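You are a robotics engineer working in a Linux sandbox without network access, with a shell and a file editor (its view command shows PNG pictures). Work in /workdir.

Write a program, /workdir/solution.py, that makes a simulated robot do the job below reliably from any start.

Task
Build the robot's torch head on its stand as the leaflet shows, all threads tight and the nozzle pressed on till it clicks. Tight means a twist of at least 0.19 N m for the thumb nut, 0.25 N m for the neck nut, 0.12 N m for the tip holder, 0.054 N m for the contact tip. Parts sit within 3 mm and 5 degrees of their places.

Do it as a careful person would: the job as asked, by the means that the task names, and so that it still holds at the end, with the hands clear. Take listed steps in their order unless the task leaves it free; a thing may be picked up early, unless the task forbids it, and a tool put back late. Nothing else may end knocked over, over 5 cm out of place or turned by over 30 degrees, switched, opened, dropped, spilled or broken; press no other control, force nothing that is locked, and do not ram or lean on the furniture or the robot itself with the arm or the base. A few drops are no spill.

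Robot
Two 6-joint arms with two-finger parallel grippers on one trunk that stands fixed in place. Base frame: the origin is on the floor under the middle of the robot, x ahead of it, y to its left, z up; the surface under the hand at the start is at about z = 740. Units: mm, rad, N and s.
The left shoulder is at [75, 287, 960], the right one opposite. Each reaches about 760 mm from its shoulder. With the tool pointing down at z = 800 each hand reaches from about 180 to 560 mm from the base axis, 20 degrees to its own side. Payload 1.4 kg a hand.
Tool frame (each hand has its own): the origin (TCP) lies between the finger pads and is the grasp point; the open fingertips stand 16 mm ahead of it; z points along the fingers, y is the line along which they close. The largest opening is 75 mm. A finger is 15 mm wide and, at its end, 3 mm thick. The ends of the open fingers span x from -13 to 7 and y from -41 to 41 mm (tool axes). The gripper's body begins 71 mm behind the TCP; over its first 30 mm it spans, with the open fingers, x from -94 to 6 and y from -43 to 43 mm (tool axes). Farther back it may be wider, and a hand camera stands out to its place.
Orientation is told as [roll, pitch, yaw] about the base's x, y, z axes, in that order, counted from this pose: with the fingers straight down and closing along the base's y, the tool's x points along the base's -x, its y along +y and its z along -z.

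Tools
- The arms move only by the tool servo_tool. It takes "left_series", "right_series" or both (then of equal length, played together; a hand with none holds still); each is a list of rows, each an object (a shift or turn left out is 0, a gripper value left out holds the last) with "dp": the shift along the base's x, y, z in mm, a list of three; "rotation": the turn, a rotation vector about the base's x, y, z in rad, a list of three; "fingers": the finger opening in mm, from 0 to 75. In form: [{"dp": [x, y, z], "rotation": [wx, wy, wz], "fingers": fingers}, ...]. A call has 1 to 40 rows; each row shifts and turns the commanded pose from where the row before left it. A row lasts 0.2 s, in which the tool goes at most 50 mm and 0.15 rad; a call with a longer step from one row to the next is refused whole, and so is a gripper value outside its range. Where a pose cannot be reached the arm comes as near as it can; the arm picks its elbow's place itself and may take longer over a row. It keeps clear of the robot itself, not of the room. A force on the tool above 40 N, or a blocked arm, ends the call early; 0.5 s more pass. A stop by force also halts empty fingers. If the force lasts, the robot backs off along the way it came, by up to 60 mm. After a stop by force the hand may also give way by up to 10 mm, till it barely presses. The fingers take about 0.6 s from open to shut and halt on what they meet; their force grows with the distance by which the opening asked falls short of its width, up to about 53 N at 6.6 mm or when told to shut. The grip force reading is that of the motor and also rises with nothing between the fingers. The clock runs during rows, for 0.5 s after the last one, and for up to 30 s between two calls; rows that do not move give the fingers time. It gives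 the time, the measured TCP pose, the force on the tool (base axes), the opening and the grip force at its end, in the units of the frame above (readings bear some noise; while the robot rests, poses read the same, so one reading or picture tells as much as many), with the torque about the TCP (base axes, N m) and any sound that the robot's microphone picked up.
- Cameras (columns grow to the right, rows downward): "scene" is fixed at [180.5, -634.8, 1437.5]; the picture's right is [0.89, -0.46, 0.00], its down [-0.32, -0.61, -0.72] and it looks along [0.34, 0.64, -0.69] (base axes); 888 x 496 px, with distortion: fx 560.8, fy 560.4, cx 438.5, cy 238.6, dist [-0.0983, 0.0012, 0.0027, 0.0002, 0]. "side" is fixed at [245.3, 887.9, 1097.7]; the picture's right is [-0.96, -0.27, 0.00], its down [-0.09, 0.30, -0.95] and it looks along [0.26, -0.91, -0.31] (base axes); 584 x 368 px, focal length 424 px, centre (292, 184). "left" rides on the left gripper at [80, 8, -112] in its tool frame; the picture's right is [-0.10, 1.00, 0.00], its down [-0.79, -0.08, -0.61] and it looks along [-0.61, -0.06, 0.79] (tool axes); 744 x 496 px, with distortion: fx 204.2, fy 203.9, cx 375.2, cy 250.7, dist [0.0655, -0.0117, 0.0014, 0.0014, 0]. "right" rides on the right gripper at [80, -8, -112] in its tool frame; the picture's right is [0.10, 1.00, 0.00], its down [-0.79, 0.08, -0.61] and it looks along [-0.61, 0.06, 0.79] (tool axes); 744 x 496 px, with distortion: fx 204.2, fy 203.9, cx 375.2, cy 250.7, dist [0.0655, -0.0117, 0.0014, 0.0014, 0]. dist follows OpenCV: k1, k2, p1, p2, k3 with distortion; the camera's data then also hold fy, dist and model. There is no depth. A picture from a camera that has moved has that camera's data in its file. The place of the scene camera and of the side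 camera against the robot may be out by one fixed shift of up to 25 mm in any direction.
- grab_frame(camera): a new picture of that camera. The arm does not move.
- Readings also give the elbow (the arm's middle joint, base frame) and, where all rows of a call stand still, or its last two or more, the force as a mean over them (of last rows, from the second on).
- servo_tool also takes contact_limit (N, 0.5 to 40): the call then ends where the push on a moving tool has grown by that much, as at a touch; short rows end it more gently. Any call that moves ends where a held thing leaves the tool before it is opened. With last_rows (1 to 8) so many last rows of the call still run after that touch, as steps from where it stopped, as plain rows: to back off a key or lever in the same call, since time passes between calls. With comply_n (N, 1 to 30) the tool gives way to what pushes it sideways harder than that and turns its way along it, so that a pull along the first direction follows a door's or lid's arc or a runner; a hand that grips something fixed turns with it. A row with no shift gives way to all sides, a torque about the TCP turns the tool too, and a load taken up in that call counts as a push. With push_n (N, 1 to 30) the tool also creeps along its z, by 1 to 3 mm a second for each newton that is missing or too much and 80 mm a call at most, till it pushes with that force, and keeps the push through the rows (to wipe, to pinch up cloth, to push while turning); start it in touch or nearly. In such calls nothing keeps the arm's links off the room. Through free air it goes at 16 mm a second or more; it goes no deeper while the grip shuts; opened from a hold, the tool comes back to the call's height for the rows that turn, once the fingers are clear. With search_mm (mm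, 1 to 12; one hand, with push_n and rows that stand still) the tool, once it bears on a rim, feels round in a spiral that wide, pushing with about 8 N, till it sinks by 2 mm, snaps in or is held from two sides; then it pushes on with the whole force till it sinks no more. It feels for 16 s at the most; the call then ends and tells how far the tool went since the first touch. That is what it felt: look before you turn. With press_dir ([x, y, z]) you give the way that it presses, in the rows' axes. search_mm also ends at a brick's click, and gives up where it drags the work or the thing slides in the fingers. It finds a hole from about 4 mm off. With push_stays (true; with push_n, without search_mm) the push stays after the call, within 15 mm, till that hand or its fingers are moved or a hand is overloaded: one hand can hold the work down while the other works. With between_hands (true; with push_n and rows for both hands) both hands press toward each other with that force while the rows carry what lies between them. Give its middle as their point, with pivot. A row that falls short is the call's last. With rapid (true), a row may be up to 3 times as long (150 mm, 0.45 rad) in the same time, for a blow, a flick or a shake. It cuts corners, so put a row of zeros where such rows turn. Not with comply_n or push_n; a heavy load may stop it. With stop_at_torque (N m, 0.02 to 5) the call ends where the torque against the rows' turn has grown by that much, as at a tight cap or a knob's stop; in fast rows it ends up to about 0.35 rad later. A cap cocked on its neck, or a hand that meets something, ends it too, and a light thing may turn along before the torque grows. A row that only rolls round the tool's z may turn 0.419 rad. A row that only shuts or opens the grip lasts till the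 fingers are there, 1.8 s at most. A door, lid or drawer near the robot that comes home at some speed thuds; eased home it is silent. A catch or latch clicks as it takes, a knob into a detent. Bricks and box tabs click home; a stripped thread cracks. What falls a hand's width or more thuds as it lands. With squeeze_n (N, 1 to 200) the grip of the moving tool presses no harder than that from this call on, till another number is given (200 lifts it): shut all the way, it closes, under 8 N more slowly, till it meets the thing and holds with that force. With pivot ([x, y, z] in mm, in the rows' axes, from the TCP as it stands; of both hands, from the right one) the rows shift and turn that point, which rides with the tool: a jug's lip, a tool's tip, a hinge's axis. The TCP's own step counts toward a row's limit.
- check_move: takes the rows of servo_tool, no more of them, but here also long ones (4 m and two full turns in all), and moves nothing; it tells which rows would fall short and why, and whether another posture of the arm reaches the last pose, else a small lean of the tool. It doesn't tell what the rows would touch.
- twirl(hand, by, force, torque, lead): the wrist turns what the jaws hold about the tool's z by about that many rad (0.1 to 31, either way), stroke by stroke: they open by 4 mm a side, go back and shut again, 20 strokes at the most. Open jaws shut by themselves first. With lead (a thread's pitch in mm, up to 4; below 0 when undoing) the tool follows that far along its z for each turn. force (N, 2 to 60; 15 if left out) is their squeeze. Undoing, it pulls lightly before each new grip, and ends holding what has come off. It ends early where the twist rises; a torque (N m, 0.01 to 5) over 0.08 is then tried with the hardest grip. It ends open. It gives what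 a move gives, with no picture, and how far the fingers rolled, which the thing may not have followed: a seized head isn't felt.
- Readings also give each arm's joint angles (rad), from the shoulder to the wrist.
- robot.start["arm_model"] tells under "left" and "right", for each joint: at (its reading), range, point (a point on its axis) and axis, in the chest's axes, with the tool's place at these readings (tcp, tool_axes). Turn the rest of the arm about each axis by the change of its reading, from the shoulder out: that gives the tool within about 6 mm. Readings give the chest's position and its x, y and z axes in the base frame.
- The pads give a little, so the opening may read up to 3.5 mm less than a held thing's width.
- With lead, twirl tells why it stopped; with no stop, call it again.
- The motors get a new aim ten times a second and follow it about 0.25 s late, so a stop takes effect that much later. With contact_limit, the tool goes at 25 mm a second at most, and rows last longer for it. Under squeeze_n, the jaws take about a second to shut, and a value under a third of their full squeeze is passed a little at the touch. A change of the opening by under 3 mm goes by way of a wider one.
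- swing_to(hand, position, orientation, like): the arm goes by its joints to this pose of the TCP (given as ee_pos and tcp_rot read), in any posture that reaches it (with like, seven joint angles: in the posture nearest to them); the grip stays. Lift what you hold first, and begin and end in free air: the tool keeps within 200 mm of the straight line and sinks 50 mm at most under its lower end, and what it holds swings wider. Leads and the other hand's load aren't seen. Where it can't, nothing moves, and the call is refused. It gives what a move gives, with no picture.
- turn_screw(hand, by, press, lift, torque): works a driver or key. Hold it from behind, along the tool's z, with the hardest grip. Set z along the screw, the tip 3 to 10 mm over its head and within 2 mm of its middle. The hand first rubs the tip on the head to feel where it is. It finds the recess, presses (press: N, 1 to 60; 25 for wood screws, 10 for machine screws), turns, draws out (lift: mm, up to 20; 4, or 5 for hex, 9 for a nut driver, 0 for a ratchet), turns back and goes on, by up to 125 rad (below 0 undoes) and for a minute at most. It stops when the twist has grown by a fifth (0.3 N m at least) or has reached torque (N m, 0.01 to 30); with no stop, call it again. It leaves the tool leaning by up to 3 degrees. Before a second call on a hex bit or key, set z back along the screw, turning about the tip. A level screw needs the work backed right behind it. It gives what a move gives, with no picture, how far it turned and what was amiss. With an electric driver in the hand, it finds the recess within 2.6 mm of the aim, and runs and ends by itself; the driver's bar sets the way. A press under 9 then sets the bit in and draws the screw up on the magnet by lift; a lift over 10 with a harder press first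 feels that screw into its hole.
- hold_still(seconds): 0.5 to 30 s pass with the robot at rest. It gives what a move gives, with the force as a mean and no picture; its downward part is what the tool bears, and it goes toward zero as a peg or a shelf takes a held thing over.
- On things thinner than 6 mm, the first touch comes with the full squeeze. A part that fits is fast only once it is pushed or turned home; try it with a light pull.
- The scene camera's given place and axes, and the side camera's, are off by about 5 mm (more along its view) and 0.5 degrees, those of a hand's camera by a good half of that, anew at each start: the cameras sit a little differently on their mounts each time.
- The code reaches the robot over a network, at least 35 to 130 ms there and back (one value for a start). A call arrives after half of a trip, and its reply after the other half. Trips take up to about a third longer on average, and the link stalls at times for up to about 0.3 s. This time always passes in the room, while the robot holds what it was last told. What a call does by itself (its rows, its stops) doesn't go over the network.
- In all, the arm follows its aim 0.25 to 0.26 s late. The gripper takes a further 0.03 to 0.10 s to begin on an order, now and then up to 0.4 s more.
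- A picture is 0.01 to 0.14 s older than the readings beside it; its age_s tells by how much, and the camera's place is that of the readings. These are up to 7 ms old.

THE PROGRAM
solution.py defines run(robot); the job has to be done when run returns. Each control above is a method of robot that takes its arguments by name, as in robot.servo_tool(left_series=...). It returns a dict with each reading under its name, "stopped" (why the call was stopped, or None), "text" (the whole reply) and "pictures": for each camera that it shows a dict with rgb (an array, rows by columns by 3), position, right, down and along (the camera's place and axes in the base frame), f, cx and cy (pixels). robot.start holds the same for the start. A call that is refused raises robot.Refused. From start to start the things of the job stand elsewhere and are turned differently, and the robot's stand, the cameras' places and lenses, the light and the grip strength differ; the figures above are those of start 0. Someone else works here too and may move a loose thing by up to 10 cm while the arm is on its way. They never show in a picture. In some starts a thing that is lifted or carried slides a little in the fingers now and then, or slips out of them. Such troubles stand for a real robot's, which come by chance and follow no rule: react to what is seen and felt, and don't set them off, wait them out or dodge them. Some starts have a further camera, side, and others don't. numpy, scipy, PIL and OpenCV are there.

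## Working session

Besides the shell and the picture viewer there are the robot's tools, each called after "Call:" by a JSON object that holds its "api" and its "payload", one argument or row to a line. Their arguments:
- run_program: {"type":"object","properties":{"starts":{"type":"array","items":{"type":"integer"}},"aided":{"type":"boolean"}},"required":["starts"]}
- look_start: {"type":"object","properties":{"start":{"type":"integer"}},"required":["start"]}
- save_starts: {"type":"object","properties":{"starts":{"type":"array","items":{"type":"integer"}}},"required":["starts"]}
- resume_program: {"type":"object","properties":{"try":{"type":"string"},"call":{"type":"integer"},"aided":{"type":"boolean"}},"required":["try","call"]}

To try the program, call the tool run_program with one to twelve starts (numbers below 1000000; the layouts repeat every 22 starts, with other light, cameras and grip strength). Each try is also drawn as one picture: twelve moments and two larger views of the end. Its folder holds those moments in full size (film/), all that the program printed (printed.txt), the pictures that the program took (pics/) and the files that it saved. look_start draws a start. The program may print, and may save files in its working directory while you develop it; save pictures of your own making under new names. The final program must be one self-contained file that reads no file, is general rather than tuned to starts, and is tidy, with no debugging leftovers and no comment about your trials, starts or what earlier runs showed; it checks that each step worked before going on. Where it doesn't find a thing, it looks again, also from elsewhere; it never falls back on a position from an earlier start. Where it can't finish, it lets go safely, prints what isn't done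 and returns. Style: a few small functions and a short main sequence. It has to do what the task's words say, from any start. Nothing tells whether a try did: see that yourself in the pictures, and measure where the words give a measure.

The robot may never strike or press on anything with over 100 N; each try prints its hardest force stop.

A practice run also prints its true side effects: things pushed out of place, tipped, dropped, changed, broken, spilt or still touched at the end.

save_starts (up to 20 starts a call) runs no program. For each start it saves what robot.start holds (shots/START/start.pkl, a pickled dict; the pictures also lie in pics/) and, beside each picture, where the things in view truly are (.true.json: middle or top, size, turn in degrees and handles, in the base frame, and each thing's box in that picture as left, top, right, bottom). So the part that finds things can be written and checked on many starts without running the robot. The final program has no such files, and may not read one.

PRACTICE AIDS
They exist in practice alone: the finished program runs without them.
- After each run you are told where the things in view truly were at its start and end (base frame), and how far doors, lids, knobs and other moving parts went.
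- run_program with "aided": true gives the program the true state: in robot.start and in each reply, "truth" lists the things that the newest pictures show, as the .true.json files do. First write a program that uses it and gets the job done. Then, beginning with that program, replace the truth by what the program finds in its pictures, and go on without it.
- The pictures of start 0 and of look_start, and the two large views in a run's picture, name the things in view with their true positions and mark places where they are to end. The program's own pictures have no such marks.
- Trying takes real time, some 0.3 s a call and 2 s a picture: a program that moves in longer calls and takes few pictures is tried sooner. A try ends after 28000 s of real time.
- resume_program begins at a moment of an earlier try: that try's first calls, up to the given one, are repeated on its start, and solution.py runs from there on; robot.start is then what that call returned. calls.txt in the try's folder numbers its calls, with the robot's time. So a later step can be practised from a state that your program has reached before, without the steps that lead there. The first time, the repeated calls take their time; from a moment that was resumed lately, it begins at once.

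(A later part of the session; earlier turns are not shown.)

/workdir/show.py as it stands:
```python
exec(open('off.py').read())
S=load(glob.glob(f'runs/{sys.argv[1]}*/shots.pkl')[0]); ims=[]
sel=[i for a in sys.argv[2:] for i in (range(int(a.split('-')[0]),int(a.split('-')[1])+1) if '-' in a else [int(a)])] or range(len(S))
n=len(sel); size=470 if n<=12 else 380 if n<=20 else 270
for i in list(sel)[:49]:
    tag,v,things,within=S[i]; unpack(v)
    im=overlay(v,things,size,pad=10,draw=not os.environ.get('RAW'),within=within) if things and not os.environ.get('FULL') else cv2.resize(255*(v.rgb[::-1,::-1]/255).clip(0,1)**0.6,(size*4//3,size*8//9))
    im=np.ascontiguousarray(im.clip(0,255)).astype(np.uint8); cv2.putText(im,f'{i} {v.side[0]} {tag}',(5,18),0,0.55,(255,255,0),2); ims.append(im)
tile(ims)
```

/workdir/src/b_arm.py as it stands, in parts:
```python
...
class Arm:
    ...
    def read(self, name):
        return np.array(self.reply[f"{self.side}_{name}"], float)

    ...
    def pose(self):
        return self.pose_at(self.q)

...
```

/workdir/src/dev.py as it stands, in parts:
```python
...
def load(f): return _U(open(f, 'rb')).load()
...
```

```bash
cd /workdir && cut -c1-190 runs/028_start2/log.txt; python3 show.py 028
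```

```text
   44     1 plan insulating plate right 2.82 1.89 0.75
   48    14 #0 spot 0.69 [-0.34 -0.26  0.  ] [ 0.   0.  -0.2] [(0.55,)]
   52    17 #1 spot 0.66 [-0.1   0.35  0.  ] [ 0.   0.  -0.1] [(0.46,)]
   54    19 at grasp [-0.63 -0.01  0.13]
   56    21 opening 46.1 54.1
   57    23 #2 spot 0.64 [ 0.49 -0.02  0.  ] [ 0.   0.  -0.4] [(0.5,)]
   62    38 watcher [514.54 157.39 809.63] 0.35 worker 1.57
   64    42 #3 gauge 0.69 [ 0.86 -0.23 -1.46] [-0.   0.2  0.2] [(0.69, [0.3, -0.1, -0.3], 0.68), (0.69, [-0.3, -0.3, -0.8], 0.6)]
   64    42 gauged e [ 1.2 -3.2 42.6] [-0.8  0.9 -0.6] cmd [-0.   2.2  0.1] F [-1.   0.4  1. ]  
   67    60 #5 gauge 0.65 [-0.17 -0.03 -0.11] [ 0.1 -0.3 -0.1] [(0.67, [0.3, -0.0, -0.1], 0.61), (0.68, [-0.3, -0.3, -0.7], 0.59)]
   67    60 gauged e [ 0.6 -1.9 36.7] [-0.2  0.3 -0.4] cmd [1.5 3.  6.6] F [ 6.1  3.1 -2.6]  
   69    62 lower 0 e [ 0.5  0.3 37.1] [-0.1 -0.  -0. ] cmd [ 0.1  0.9 -1.2] F [-5.  -2.9  0.5]  
   70    63 lower 0 e [-0.5 -0.8 34.3] [-0.1  0.1 -0.1] cmd [ 0.8  2.  -0.1] F [1.3 0.8 1. ]  
   71    64 lower 0 e [-0.1 -0.2 32.5] [0.  0.3 0. ] cmd [ 0.6  1.9 -1.8] F [-7.1 -5.   3.5]  
   72    64 lower 1 e [-0.1 -0.1 32.1] [0.2 0.3 0.1] cmd [ 1.7  0.7 -2.8] F [-6.1 -5.1  3.8]  
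   73    65 lower 0 e [-0.1 -1.5 26.6] [-0.3  0.  -0.2] cmd [1.4 1.9 0.2] F [-5.2 -3.8 -0.1]  
   74    66 lower 0 e [-0.  -1.2 20.9] [-0.2 -0.1 -0.1] cmd [0.1 3.5 0.1] F [-0.9  0.5  1.2]  
   75    70 lower 0 e [-0.6 -0.4 15.6] [-0.2 -0.  -0.1] cmd [ 0.3  3.  -0.3] F [ 0.2 -1.1  2.2]  
   76    71 lower 0 e [ 0.  -0.7  9.7] [-0.3  0.  -0.2] cmd [1.2 2.9 0.5] F [-0.8 -0.7  0.9]  
   77    71 lower 0 e [ 0.  -0.7  3. ] [-0.3 -0.  -0.1] cmd [0.9 2.8 1. ] F [-0.2 -1.   1.1]  
   78    72 lower 0 e [-0.2 -0.5 -1.2] [0.3 0.3 0. ] cmd [ 0.8  2.7 -1.5] F [-0.5 -2.1  4.8]  
   79    73 lower 0 e [-0.4 -0.4 -2. ] [0.2 0.6 0.1] cmd [ 1.7  1.5 -5.5] F [-6.8 -8.4  9.6]  
   80    73 lower 1 e [-0.4 -0.4 -2. ] [ 0.2  0.6 -0. ] cmd [ 2.   1.6 -5.4] F [-7.3 -7.2  9.2]  
   81    74 lower 2 e [-0.5 -0.4 -1.8] [ 0.3  0.3 -0. ] cmd [ 2.8  1.7 -5.1] F [ 3.1 -3.8 11.7]  
   83    85 #7 gauge 0.59 [0.71 0.24 0.44] [ 0.   0.8 -0.1] [(0.66, [0.0, 0.0, 0.0], 0.0), (0.68, [-0.1, -0.1, -0.4], 0.52)]
   83    85 gauged e [ 0.4 -0.9  0.2] [-0.4 -0.  -0.1] cmd [ 2.8  1.7 -5.1] F [ 3.1 -3.8 11.7]  
   86    89 #9 spot 0.59 [0.42 0.26 0.15] [0.  0.  0.1] [(0.61,)]
   86    89 rests [0.42 0.26 0.31 0.   0.   3.14]
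   86    89 state 1 calls 86
   86    89 plan torch body left 1.6 -0.89 0.55
   90   100 #10 spot 0.6 [-0.17  0.32  0.  ] [ 0.   0.  -0.1] [(0.81,)]
   93   103 #11 spot 0.61 [ 0.04 -0.4   0.  ] [0. 0. 0.] [(0.71,)]
   94   104 at grasp [-0.64 -0.48  0.58]
   96   107 opening 39.1 54.5
   97   109 #12 spot 0.61 [0.23 0.16 0.  ] [ 0.   0.  -0.1] [(0.73,)]
  102   123 watcher [301.69 340.01 765.59] 1.88 worker 0.14
  104   126 #13 gauge 0.65 [ 0.15  0.05 -0.12] [0.  0.3 0. ] [(0.77, [-0.5, -0.1, -0.8], 0.54), (0.38, [0.0, 0.0, 0.0], 0.0)]
  104   126 gauged e [-5.4 -0.6 29.7] [ 0.1  1.8 -0.2] cmd [5.8 0.7 2.2] F [ 0.3 -0.1 -0.7]  
  107   132 #15 gauge 0.65 [0.02 0.   0.  ] [0. 0. 0.] [(0.76, [-0.4, 0.0, -0.6], 0.47), (0.45, [0.0, 0.0, 0.0], 0.0)]
  107   132 gauged e [-4.8  0.1 26.8] [ 0.1  1.4 -0.1] cmd [ 5.9 -0.2  5. ] F [ 2.7 -1.2 -2.4]  
  109   135 lower 0 e [-1.1 -0.5 20.8] [-0.   0.2  0.1] cmd [2.6 1.2 0.8] F [-4.3  3.5 -2.3]  
  110   136 lower 0 e [-1.3 -0.  17.2] [0.  0.4 0.1] cmd [ 3.1  1.  -0.2] F [ 1.2 -0.7  0.2]  
  111   137 lower 0 e [-1.1  0.3 11.7] [0.2 0.5 0.2] cmd [ 3.2  0.6 -0.5] F [ 0.  -1.3 -0.3]  
  112   138 lower 0 e [-1.   0.1  6.3] [0.1 0.3 0.1] cmd [3.5 0.2 0.5] F [ 0.4 -0.4 -0.2]  
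  113   138 lower 0 e [-1.  -0.1  0.2] [ 0.1  0.3 -0.1] cmd [3.2 0.3 0.1] F [ 0.9 -0.2  0.1]  
  114   140 lower 0 e [ 1.   0.8 -1.9] [0.  0.1 0. ] cmd [ 1.6 -0.1 -3.8] F [-3.8  2.4  8.1]  
  115   141 lower 1 e [-0.3 -0.8 -2.2] [ 0.1  0.1 -0.2] cmd [ 1.9  0.1 -5.5] F [-4.8  3.  11.3]  
  116   142 lower 2 e [ 0.2  0.  -2.3] [ 0.1  0.1 -0.1] cmd [ 1.6  0.2 -5.7] F [-4.   2.6 12.5]  
  118   147 #17 gauge 0.62 [ 0.44  0.03 -0.42] [0.  0.3 0. ] [(0.73, [-0.3, 0.0, -0.5], 0.56), (0.37, [0.0, 0.0, 0.0], 0.0)]
  118   147 gauged e [ 0.  -0.7  0.7] [-0.1  0.1 -0.2] cmd [ 1.6  0.2 -5.7] F [-4.   2.6 12.5]  
  121   154 #19 spot 0.63 [-0.   -0.73 -0.26] [0. 0. 0.] [(0.77,)]
  121   154 rests [-0.   -0.73  0.43  0.    0.    3.14]
  121   154 state 2 calls 121
  121   154 plan thumb nut left 2.1 0.35 0.45
  121   155 state x calls 121
```

View /workdir/v/a.png

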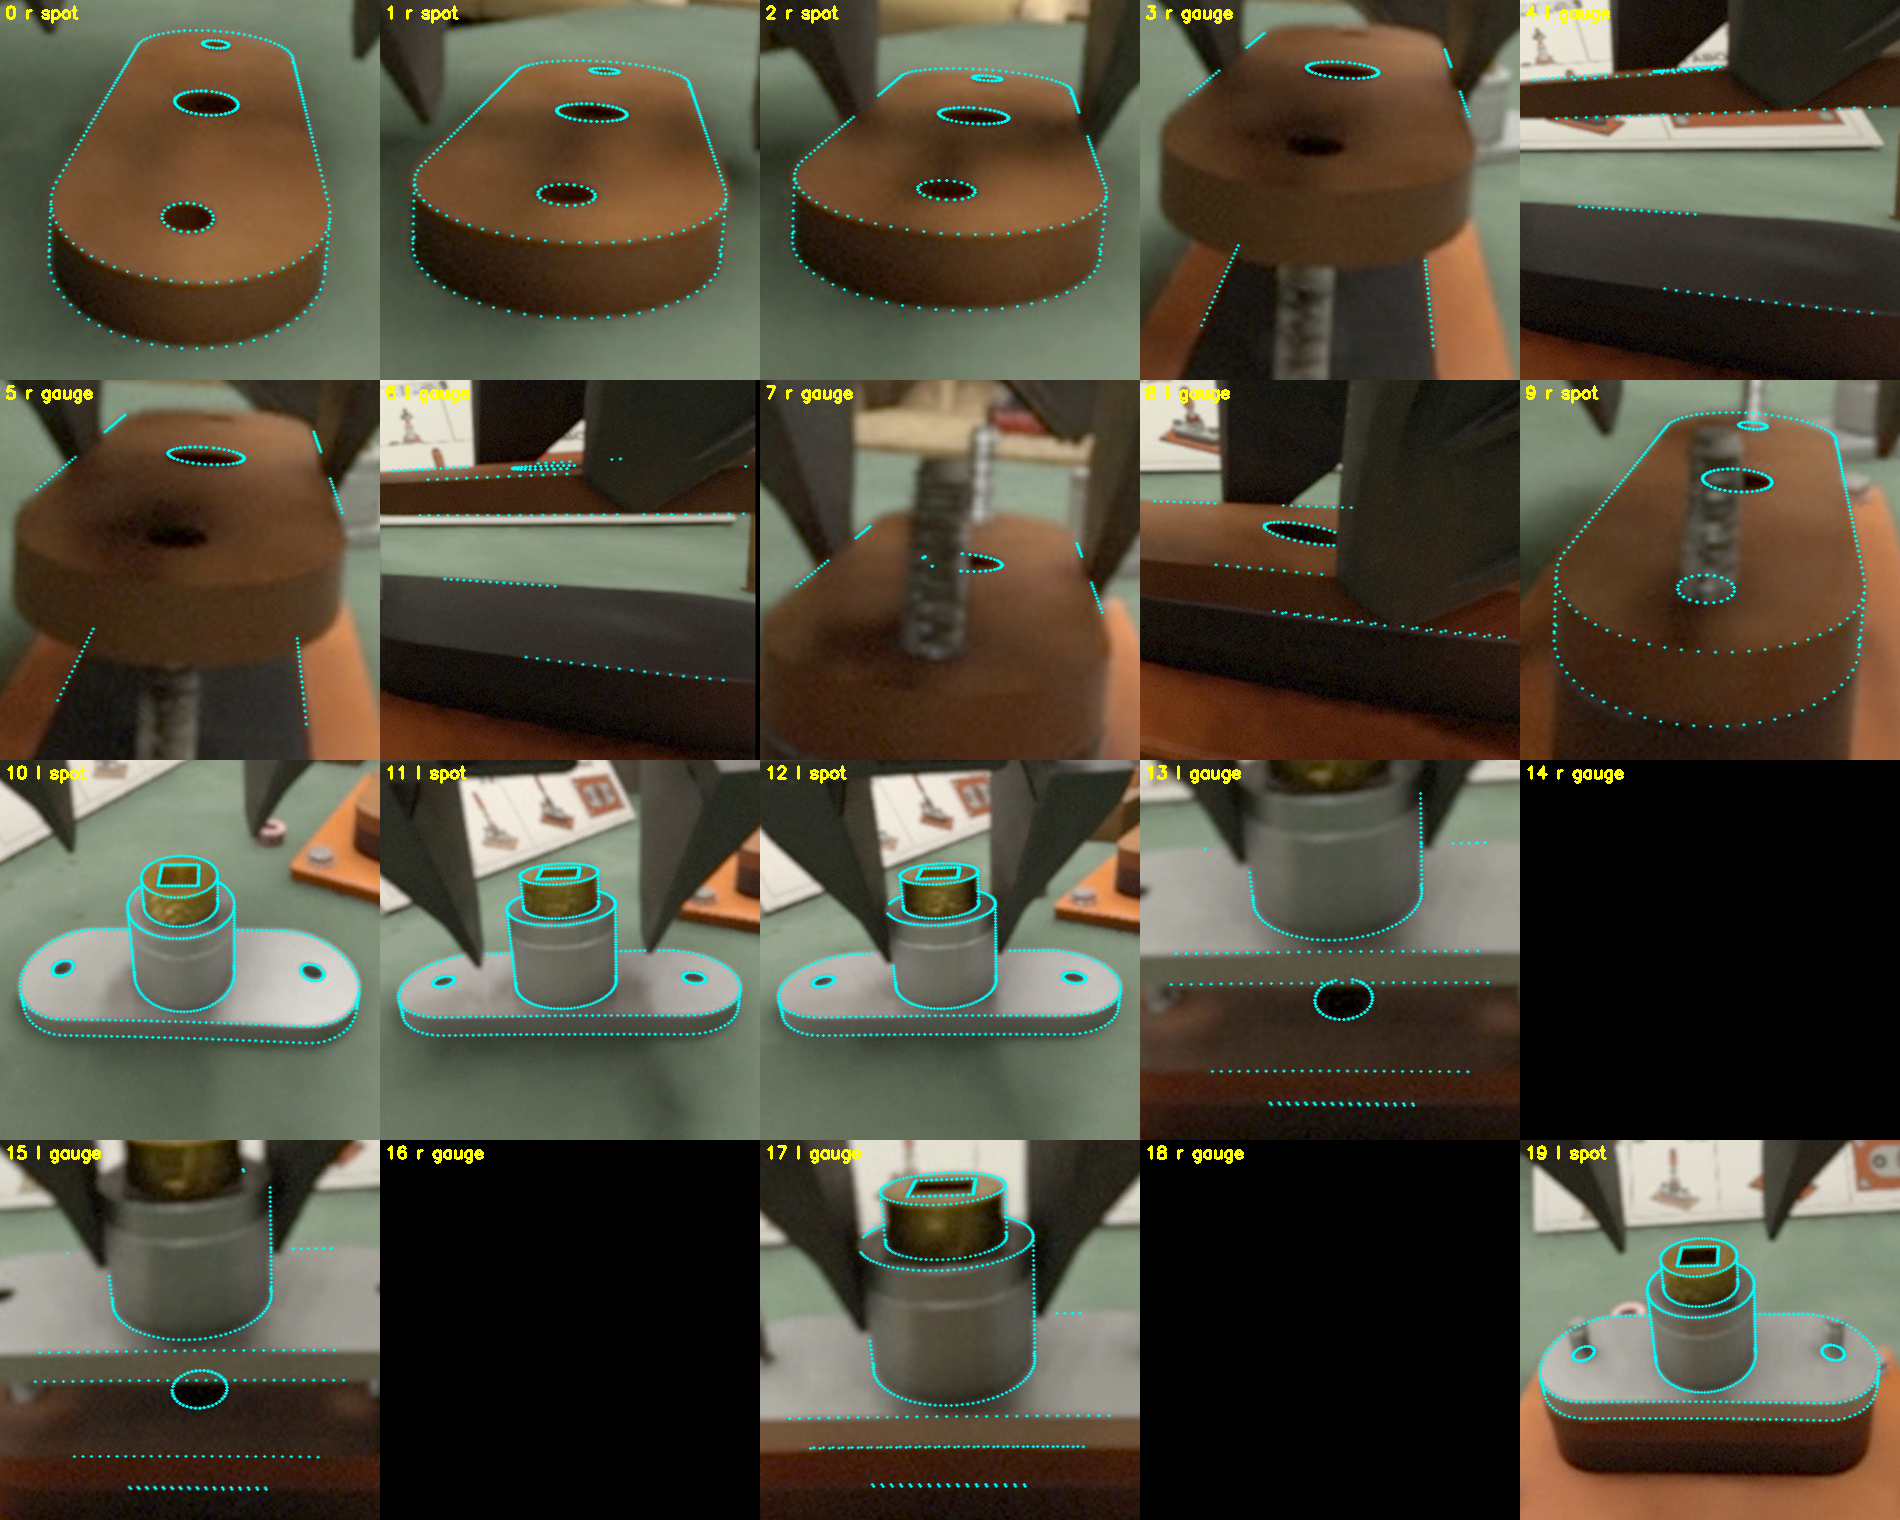

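View /workdir/runs/028_start2/film.png

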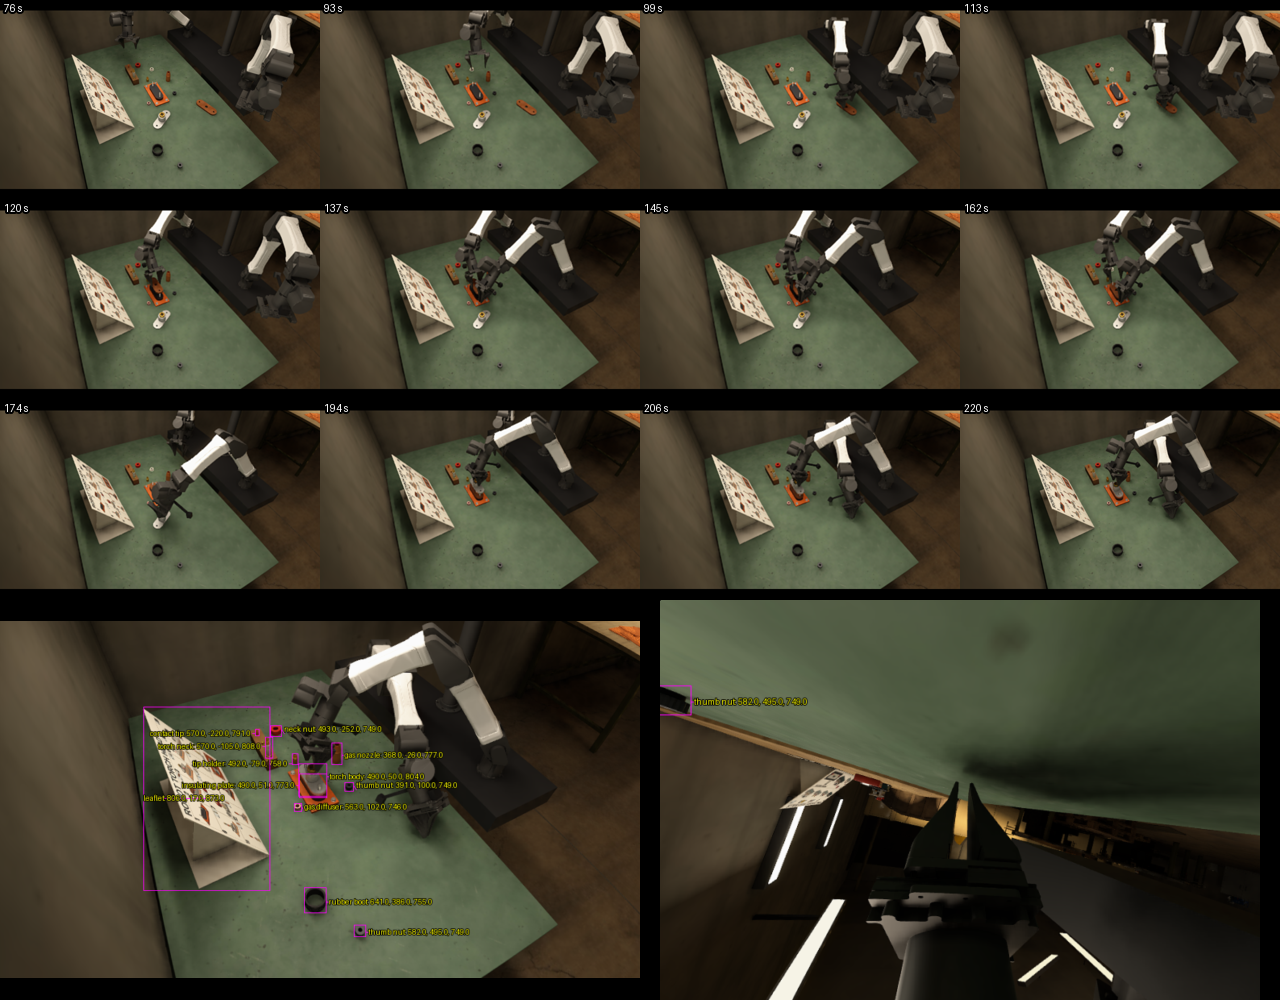

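```bash
cd /workdir && sed -n 86,104p runs/028_start2/calls.txt; cat > t13.py <<'EOF'
exec(open('off.py').read())
for f in('1','2'):
    C=load(f'runs/028_start2/st_{f}.pkl')['cell']
    for a in C.arms: print(a.side,a.pose[0],a.command[0],a.q,a.offset,a.read('ee_pos'),a.read('joint angles'))
EOF
python3 t13.py
```

```text
86 157.9 s grab_frame
87 161.8 s servo_tool
88 166.9 s servo_tool
89 173.9 s servo_tool
90 173.9 s grab_frame
91 177.0 s servo_tool
92 178.3 s servo_tool
93 178.4 s grab_frame
94 180.7 s servo_tool
95 183.1 s servo_tool
96 184.4 s servo_tool
97 184.4 s grab_frame
98 188.2 s servo_tool
99 194.2 s servo_tool
100 195.7 s servo_tool
101 199.1 s servo_tool
102 199.8 s servo_tool
103 199.9 s grab_frame
104 200.3 s grab_frame
left [512.03 156.3  810.62] [512.8 163.2 804.1] [-0.43  0.61  1.69  0.2   0.53  0.57] [-2.52 -1.09  0.98 -0.   -0.01 -0.01] [510.6 161.1 804.1] [ 0.43  0.61  0.    1.93 -0.04  2.1   0.57]
right [496.18  43.86 801.27] [489.97  47.47 804.7 ] [0.55 0.98 0.94 0.77 0.63 0.88] [ 0.54 -1.42 -1.65 -0.   -0.    0.  ] [491.9  47.7 802. ] [ 0.55  0.98  0.    1.19  0.53  0.94 -0.88]
left [488.18  47.77 852.26] [484.79  52.93 854.36] [-0.59  0.71  1.17  0.87  0.33  0.63] [-1.22  0.89 -1.33 -0.   -0.    0.  ] [485.3  51.7 849.9] [0.59 0.71 0.   1.41 0.63 1.9  0.63]
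right [303.79 344.24 761.21] [608.47 -28.53 838.3 ] [1.15 1.56 0.02 0.74 0.43 0.64] [ 2.65  2.82 -6.02 -0.01 -0.02 -0.01] [295.6 345.  773.5] [ 1.16  1.54  0.    0.3   0.48  1.14 -0.64]
```

```bash
cd /workdir && wc -l src/*.py *.py && ls runs | tail -20
```

```text
   126 src/a_geom.py
   171 src/b_arm.py
   153 src/c_bench.py
   171 src/d_shape.py
    31 src/dev.py
    67 src/e_parts.py
    98 src/f_plan.py
   145 src/g_cell.py
   235 src/h_handle.py
    36 ba.py
     8 cal.py
    28 dims.py
    35 dry.py
     8 exp.py
    17 exp_survey.py
    41 fitk.py
    50 kin.py
    29 lab.py
    22 lib0.py
    14 mkstate.py
    67 off.py
    10 plot.py
    34 prof.py
    17 rect.py
    42 sfm.py
     9 show.py
  1234 solution.py
    15 t1.py
    14 t10.py
     9 t11.py
    11 t12.py
     4 t13.py
    29 t2.py
    10 t3.py
    25 t4.py
    12 t5.py
    11 t6.py
    15 t7.py
    11 t8.py
    21 t9.py
    21 vis.py
  3106 total
009_start2
010_start2
011_start2
012_start2
013_start2
014_start2
015_start2
016_start2
017_start2
018_start2
019_start2
020_start2
021_start2
022_start2
023_start2
024_start2
025_start2
026_start2
027_start2
028_start2
```

```bash
cd /workdir && cat src/a_geom.py src/b_arm.py
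```

```text
"""Builds the robot torch head on its stand, in the order of the leaflet.

Lengths are mm and angles rad. A pose is a pair (position, rotation matrix) in the bench's frame.
"""
import itertools
from dataclasses import dataclass

import cv2
import numpy as np
from scipy import ndimage
from scipy.spatial import ConvexHull
from scipy.spatial.transform import Rotation

TABLE = 740.0
UP = np.array([0.0, 0.0, 1.0])
DOWN = np.diag([-1.0, 1.0, -1.0])
norm = np.linalg.norm


class Trouble(Exception):
    """A step that did not work out."""


# ---------------------------------------------------------------- geometry

def turn(vector):
    return cv2.Rodrigues(np.asarray(vector, float))[0]


def turn_between(a, b):
    """The rotation vector that takes the axes a to the axes b."""
    m = b @ a.T
    sine = np.array([m[2, 1] - m[1, 2], m[0, 2] - m[2, 0], m[1, 0] - m[0, 1]]) / 2
    size = np.sqrt(sine @ sine) + 1e-12
    return sine * (np.arctan2(size, (m.trace() - 1) / 2) / size)


def tool_axes(yaw, pitch):
    """Fingers that close along a level line and lean from straight down toward the heading yaw."""
    return turn([0, 0, yaw]) @ turn([0, -pitch, 0]) @ DOWN


def gap(a, b):
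    """The shift and the turn from pose a to pose b, as six numbers."""
    return np.r_[b[0] - a[0], turn_between(a[1], b[1])]


def moved(pose, step):
    return pose[0] + step[:3], turn(step[3:]) @ pose[1]


def shifted(pose, shift):
    return pose[0] + shift, pose[1]


def attach(pose, local):
    return pose[0] + pose[1] @ local[0], pose[1] @ local[1]


def inverse(pose):
    return -pose[1].T @ pose[0], pose[1].T


def line(a, b, mm, rad):
    """Poses from a (left out) to b, at most so far apart."""
    step = gap(a, b)
    n = int(max(norm(step[:3]) / mm, norm(step[3:]) / rad)) + 1
    return [moved(a, step * (i + 1) / n) for i in range(n)]


def wrapped(angle, period=2 * np.pi):
    return (angle + period / 2) % period - period / 2


def derivative(function, x, step=1e-4):
    """The value of a function of a vector, and its Jacobian."""
    value = function(x)
    return value, np.stack([(function(x + step * e) - value) / step for e in np.eye(len(x))], -1)


# ---------------------------------------------------------------- pictures

class View:
    """A picture with the pose of its camera."""

    def __init__(self, picture):
        self.rgb = np.asarray(picture["rgb"], np.float32)
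        axes = np.array([picture["right"], picture["down"], picture["along"]], float).T
        self.pose = np.array(picture["position"], float), Rotation.from_matrix(axes).as_matrix()
        self.focal = np.array([picture["f"], picture.get("fy", picture["f"])])
        self.centre = np.array([picture["cx"], picture["cy"]])
        self.hands, self.slopes = [], None
        self.dist = np.array(picture.get("dist", np.zeros(5)), float)

    def project(self, points):
        q = (points - self.pose[0]) @ self.pose[1]
        depth = np.maximum(q[..., 2], 1e-3)
        x, y = q[..., 0] / depth, q[..., 1] / depth
        r2 = x * x + y * y
        k1, k2, p1, p2, _ = self.dist
        gain = 1 + r2 * (k1 + r2 * k2)
        pixels = np.stack([x * gain + 2 * p1 * x * y + p2 * (r2 + 2 * x * x),
                           y * gain + 2 * p2 * x * y + p1 * (r2 + 2 * y * y)], -1) * self.focal + self.centre
        pixels[r2 > 4.2] = -1e4
        return pixels

    def sight(self, points):
        """Directions to points in the camera's axes, at unit depth."""
        q = (points - self.pose[0]) @ self.pose[1]
        return q / q[..., 2:]


def sample(image, pixels, outside=0):
    """The image's values at pixels of any shape."""
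    flat = pixels.reshape(-1, 2).astype(np.float32)
    padded = np.vstack([flat, np.zeros((1024 - len(flat) % 1024, 2), np.float32)]).reshape(-1, 1024, 2)
    values = cv2.remap(image, padded, None, cv2.INTER_LINEAR, borderValue=(outside,) * 4)
    return values.reshape(-1, *image.shape[2:])[:len(flat)].reshape(pixels.shape[:-1] + image.shape[2:])


def blur(image, sigma):
    return cv2.GaussianBlur(image, (0, 0), sigma)


def disc(radius):
    return cv2.getStructuringElement(cv2.MORPH_ELLIPSE, (2 * radius + 1,) * 2)


# ---------------------------------------------------------------- the arms

# An arm's errors: joint zeros, camera shift and turn, base shift and tilt, sag of joints 2 to 5 per N m.
USUAL_ERRORS = np.radians(np.r_[0, 0.7, [0] * 14, -0.9, 0.015, 0.01, 0.56, 0.76])
ERROR_SPREAD = np.r_[0.03, 0.012, 0.015, 0.05, 0.025, 0.04, [2.8] * 3, [0.004] * 3, [2.5] * 3, 0.004, 0.008,
                     0.0003, 0.0007, 0.002, 0.003]
SHOULDER, WRIST = np.array([20, 0, 40.9]), np.array([-44, 0, -166.3])
LINKS = np.array([264.0, 252.24, 74.0])
LINK_WEIGHTS = np.array([14.4, 9.6, 4.6, 3.9, 6.9])
STICKING = np.radians([0.03, 0.15, 0.03, 0.42, 0.35, 0.5])
FULL_OPEN = 75.0


class Chain:
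    """An arm's kinematics, as its motors read them and as they truly are.

    Its angles are the bearing, the three bends in the arm's plane, the wrist's swing out of it, and the roll.
    """

    def __init__(self, model, chest):
        joints = [0, 1, 3, 4, 5, 6]
        self.base = np.array(model["point"][0]) + chest
        q = self.solve((np.array(model["tcp"]) + chest, np.transpose(model["tool_axes"])))
        signs = np.sign(np.sum(np.array(model["axis"])[joints] * self.forward(q)[2], axis=1))
        self.range = np.sort((np.array(model["range"]).T - model["at"])[:, joints] * signs + q, axis=0)

    def forward(self, q):
        """The tool's pose; the places of shoulder, elbow, forearm's end and wrist; the joints' axes."""
        slopes, swung = np.cumsum(q[1:4]), turn(UP * q[0])
        places = self.base + np.cumsum([SHOULDER, *(LINKS * [np.sin(slopes), 0 * slopes, np.cos(slopes)]).T], 0) @ swung.T
        bent = swung @ turn([0, slopes[2] - np.pi, 0])
        axes = bent @ turn([q[4], 0, 0]) @ turn(UP * q[5]) @ DOWN
        return (places[3] - axes @ WRIST, axes), places, np.array([UP, *[swung[:, 1]] * 3, bent[:, 0], -axes[:, 2]])

    def solve(self, pose):
        """The angles that reach the pose, or None."""
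        wrist = pose[0] + pose[1] @ WRIST - self.base
        bearing = np.arctan2(wrist[1], wrist[0])
        m = turn(-UP * bearing) @ pose[1] @ DOWN
        slope = np.arctan2(m[0, 2], m[2, 2]) + np.pi
        out = np.hypot(*wrist[:2]) - SHOULDER[0] - LINKS[2] * np.sin(slope)
        up = wrist[2] - SHOULDER[2] - LINKS[2] * np.cos(slope)
        cosine = (out ** 2 + up ** 2 - LINKS[:2] @ LINKS[:2]) / (2 * LINKS[0] * LINKS[1])
        if abs(cosine) > 1.0005:
            return None
        elbow = np.arccos(np.clip(cosine, -1, 1))
        lean = np.arctan2(out, up) - np.arctan2(LINKS[1] * np.sin(elbow), LINKS[0] + LINKS[1] * np.cos(elbow))
        return np.array([bearing, lean, elbow, slope - lean - elbow, -np.arcsin(m[1, 2]), np.arctan2(m[1, 0], m[1, 1])])

    def bending(self, q, errors):
        """By how much the joints truly stand off their readings."""
        tool, places, axes = self.forward(q)
        masses = np.vstack([(places[:3] + places[1:]) / 2, tool[0] + [[-44, 0, -130], [-40, 0, -90]] @ tool[1].T])
        levers = np.array([LINK_WEIGHTS[i:] @ (masses[i:] - places[i]) for i in range(4)]) / 1000
        return errors[:6] + np.r_[0, errors[17:] * (levers[:, 0] * axes[1:5, 1] - levers[:, 1] * axes[1:5, 0]), 0]

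    def true_pose(self, q, errors):
        return displaced(self.forward(q + self.bending(q, errors))[0], np.r_[errors[12:17], 0], self.base)

    def true_solve(self, pose, errors):
        q = self.solve(displaced(shifted(pose, -errors[12:15]), np.r_[0, 0, 0, -errors[15:17], 0], self.base))
        return None if q is None else q - self.bending(q - errors[:6], errors)


class Arm:
    """One arm, told and asked in true poses."""

    def __init__(self, robot, side):
        self.robot, self.side, self.sign = robot, side, 1 if side == "left" else -1
        self.chain = Chain(robot.start["arm_model"][side], np.array(robot.start["chest position"]))
        self.errors, self.offset = USUAL_ERRORS, np.zeros(6)
        self.mount = self.holds = self.held = None
        self.note(robot.start)
        self.command = self.read_pose

    def note(self, reply):
        self.reply = reply
        self.read_pose = self.read("ee_pos"), Rotation.from_euler("xyz", self.read("tcp_rot")).as_matrix() @ DOWN
        self.q = self.chain.solve(self.read_pose)

    def read(self, name):
        return np.array(self.reply[f"{self.side}_{name}"], float)

    @property
    def pose(self):
        return self.pose_at(self.q)

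    @property
    def opening(self):
        return float(self.read("opening"))

    def pose_at(self, q):
        return moved(self.chain.true_pose(q, self.errors), self.offset)

    def bearing(self, point):
        return np.arctan2(point[1] - self.chain.base[1], point[0] - self.chain.base[0])

    def load(self, pose):
        """What the hand holds, as a list of things, with the tool at this pose."""
        return [] if self.holds is None else [(self.holds.shape, attach(pose, self.held))]

    def reach(self, pose, margin=1.0):
        """The angles that reach the pose at ease, or None."""
        q = self.chain.true_solve(moved(pose, -self.offset), self.errors)
        spare = margin * np.array([0.1, 0.1, 0.2, 0.07, 0.1, 0.08])
        if q is not None and q[2] > 0.25 * margin and np.all((self.chain.range[0] + spare < q) & (q < self.chain.range[1] - spare)):
            return q

    def camera_pose(self, tool, errors):
        return attach(tool, (self.mount[0] + errors[6:9], turn(errors[9:12]) @ self.mount[1]))

    def trust(self, view):
        """Takes the view's pose as the truth about the hand."""
        tool = attach(view.pose, inverse(self.camera_pose(standing(0, 0, 0), self.errors)))
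        self.offset = gap(self.chain.true_pose(self.q, self.errors), tool)

    def send(self, aims, wait=0, fingers=None, **options):
        """Leads the command through these joint angles, then rests for some rows; tells why it stopped, if it did."""
        rows = []
        for q in aims:
            for pose in line(self.command, self.chain.forward(q)[0], 45, 0.14):
                step = gap(self.command, pose)
                rows.append({"dp": step[:3].round(1).tolist(), "rotation": step[3:].round(3).tolist()})
                self.command = moved(self.command, np.r_[rows[-1]["dp"], rows[-1]["rotation"]])
        rows += [{"dp": [0, 0, 0]} for _ in range(wait)]
        if fingers is not None:
            rows[0]["fingers"] = float(fingers)
        for first in range(0, len(rows), 40):
            self.note(self.robot.servo_tool(**{f"{self.side}_series": rows[first:first + 40]}, **options))
            if self.reply["stopped"]:
                self.command = self.read_pose
                break
        return self.reply["stopped"]

    def grip(self, opening, squeeze=200):
        self.send([], 1, fingers=min(opening, FULL_OPEN), squeeze_n=squeeze)

    def follow(self, poses, wait=3, **options):
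        """Goes through true poses, a row for each, ahead of each joint by what its friction holds back."""
        aims, q = [], self.q
        for pose in poses:
            last, q = q, self.reach(pose, 0)
            if q is None:
                raise Trouble(f"the {self.side} arm does not reach {pose[0].round()}")
            aims.append(q + STICKING * np.clip((q - last) / 0.002, -1, 1))
        return self.send(aims, wait, **options)

    def go(self, pose, mm=12, rad=0.1, **options):
        return self.follow(line(self.pose, pose, mm, rad), **options)

    def settle(self, goal, within=1.0, tries=3):
        """Brings the free hand to the pose, and learns from each miss where its command stands."""
        for attempt in range(tries):
            miss = gap(self.pose, goal)
            if norm(miss[:3]) < within and norm(miss[3:]) < 0.025:
                return
            if attempt and norm(miss[:3]) < 25:
                self.command = moved(self.command, -0.4 * miss)
            self.go(goal)

    def look(self):
        """A picture from the hand, placed by the kinematics."""
        view = View(self.robot.grab_frame(camera=self.side)["pictures"][self.side])
        if self.mount is None:
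            self.mount = attach(inverse(self.read_pose), view.pose)
        view.arm, view.q = self, self.chain.solve(attach(view.pose, inverse(self.mount)))
        view.pose = self.camera_pose(self.pose_at(view.q), self.errors)
        balance(view)
        return view
```

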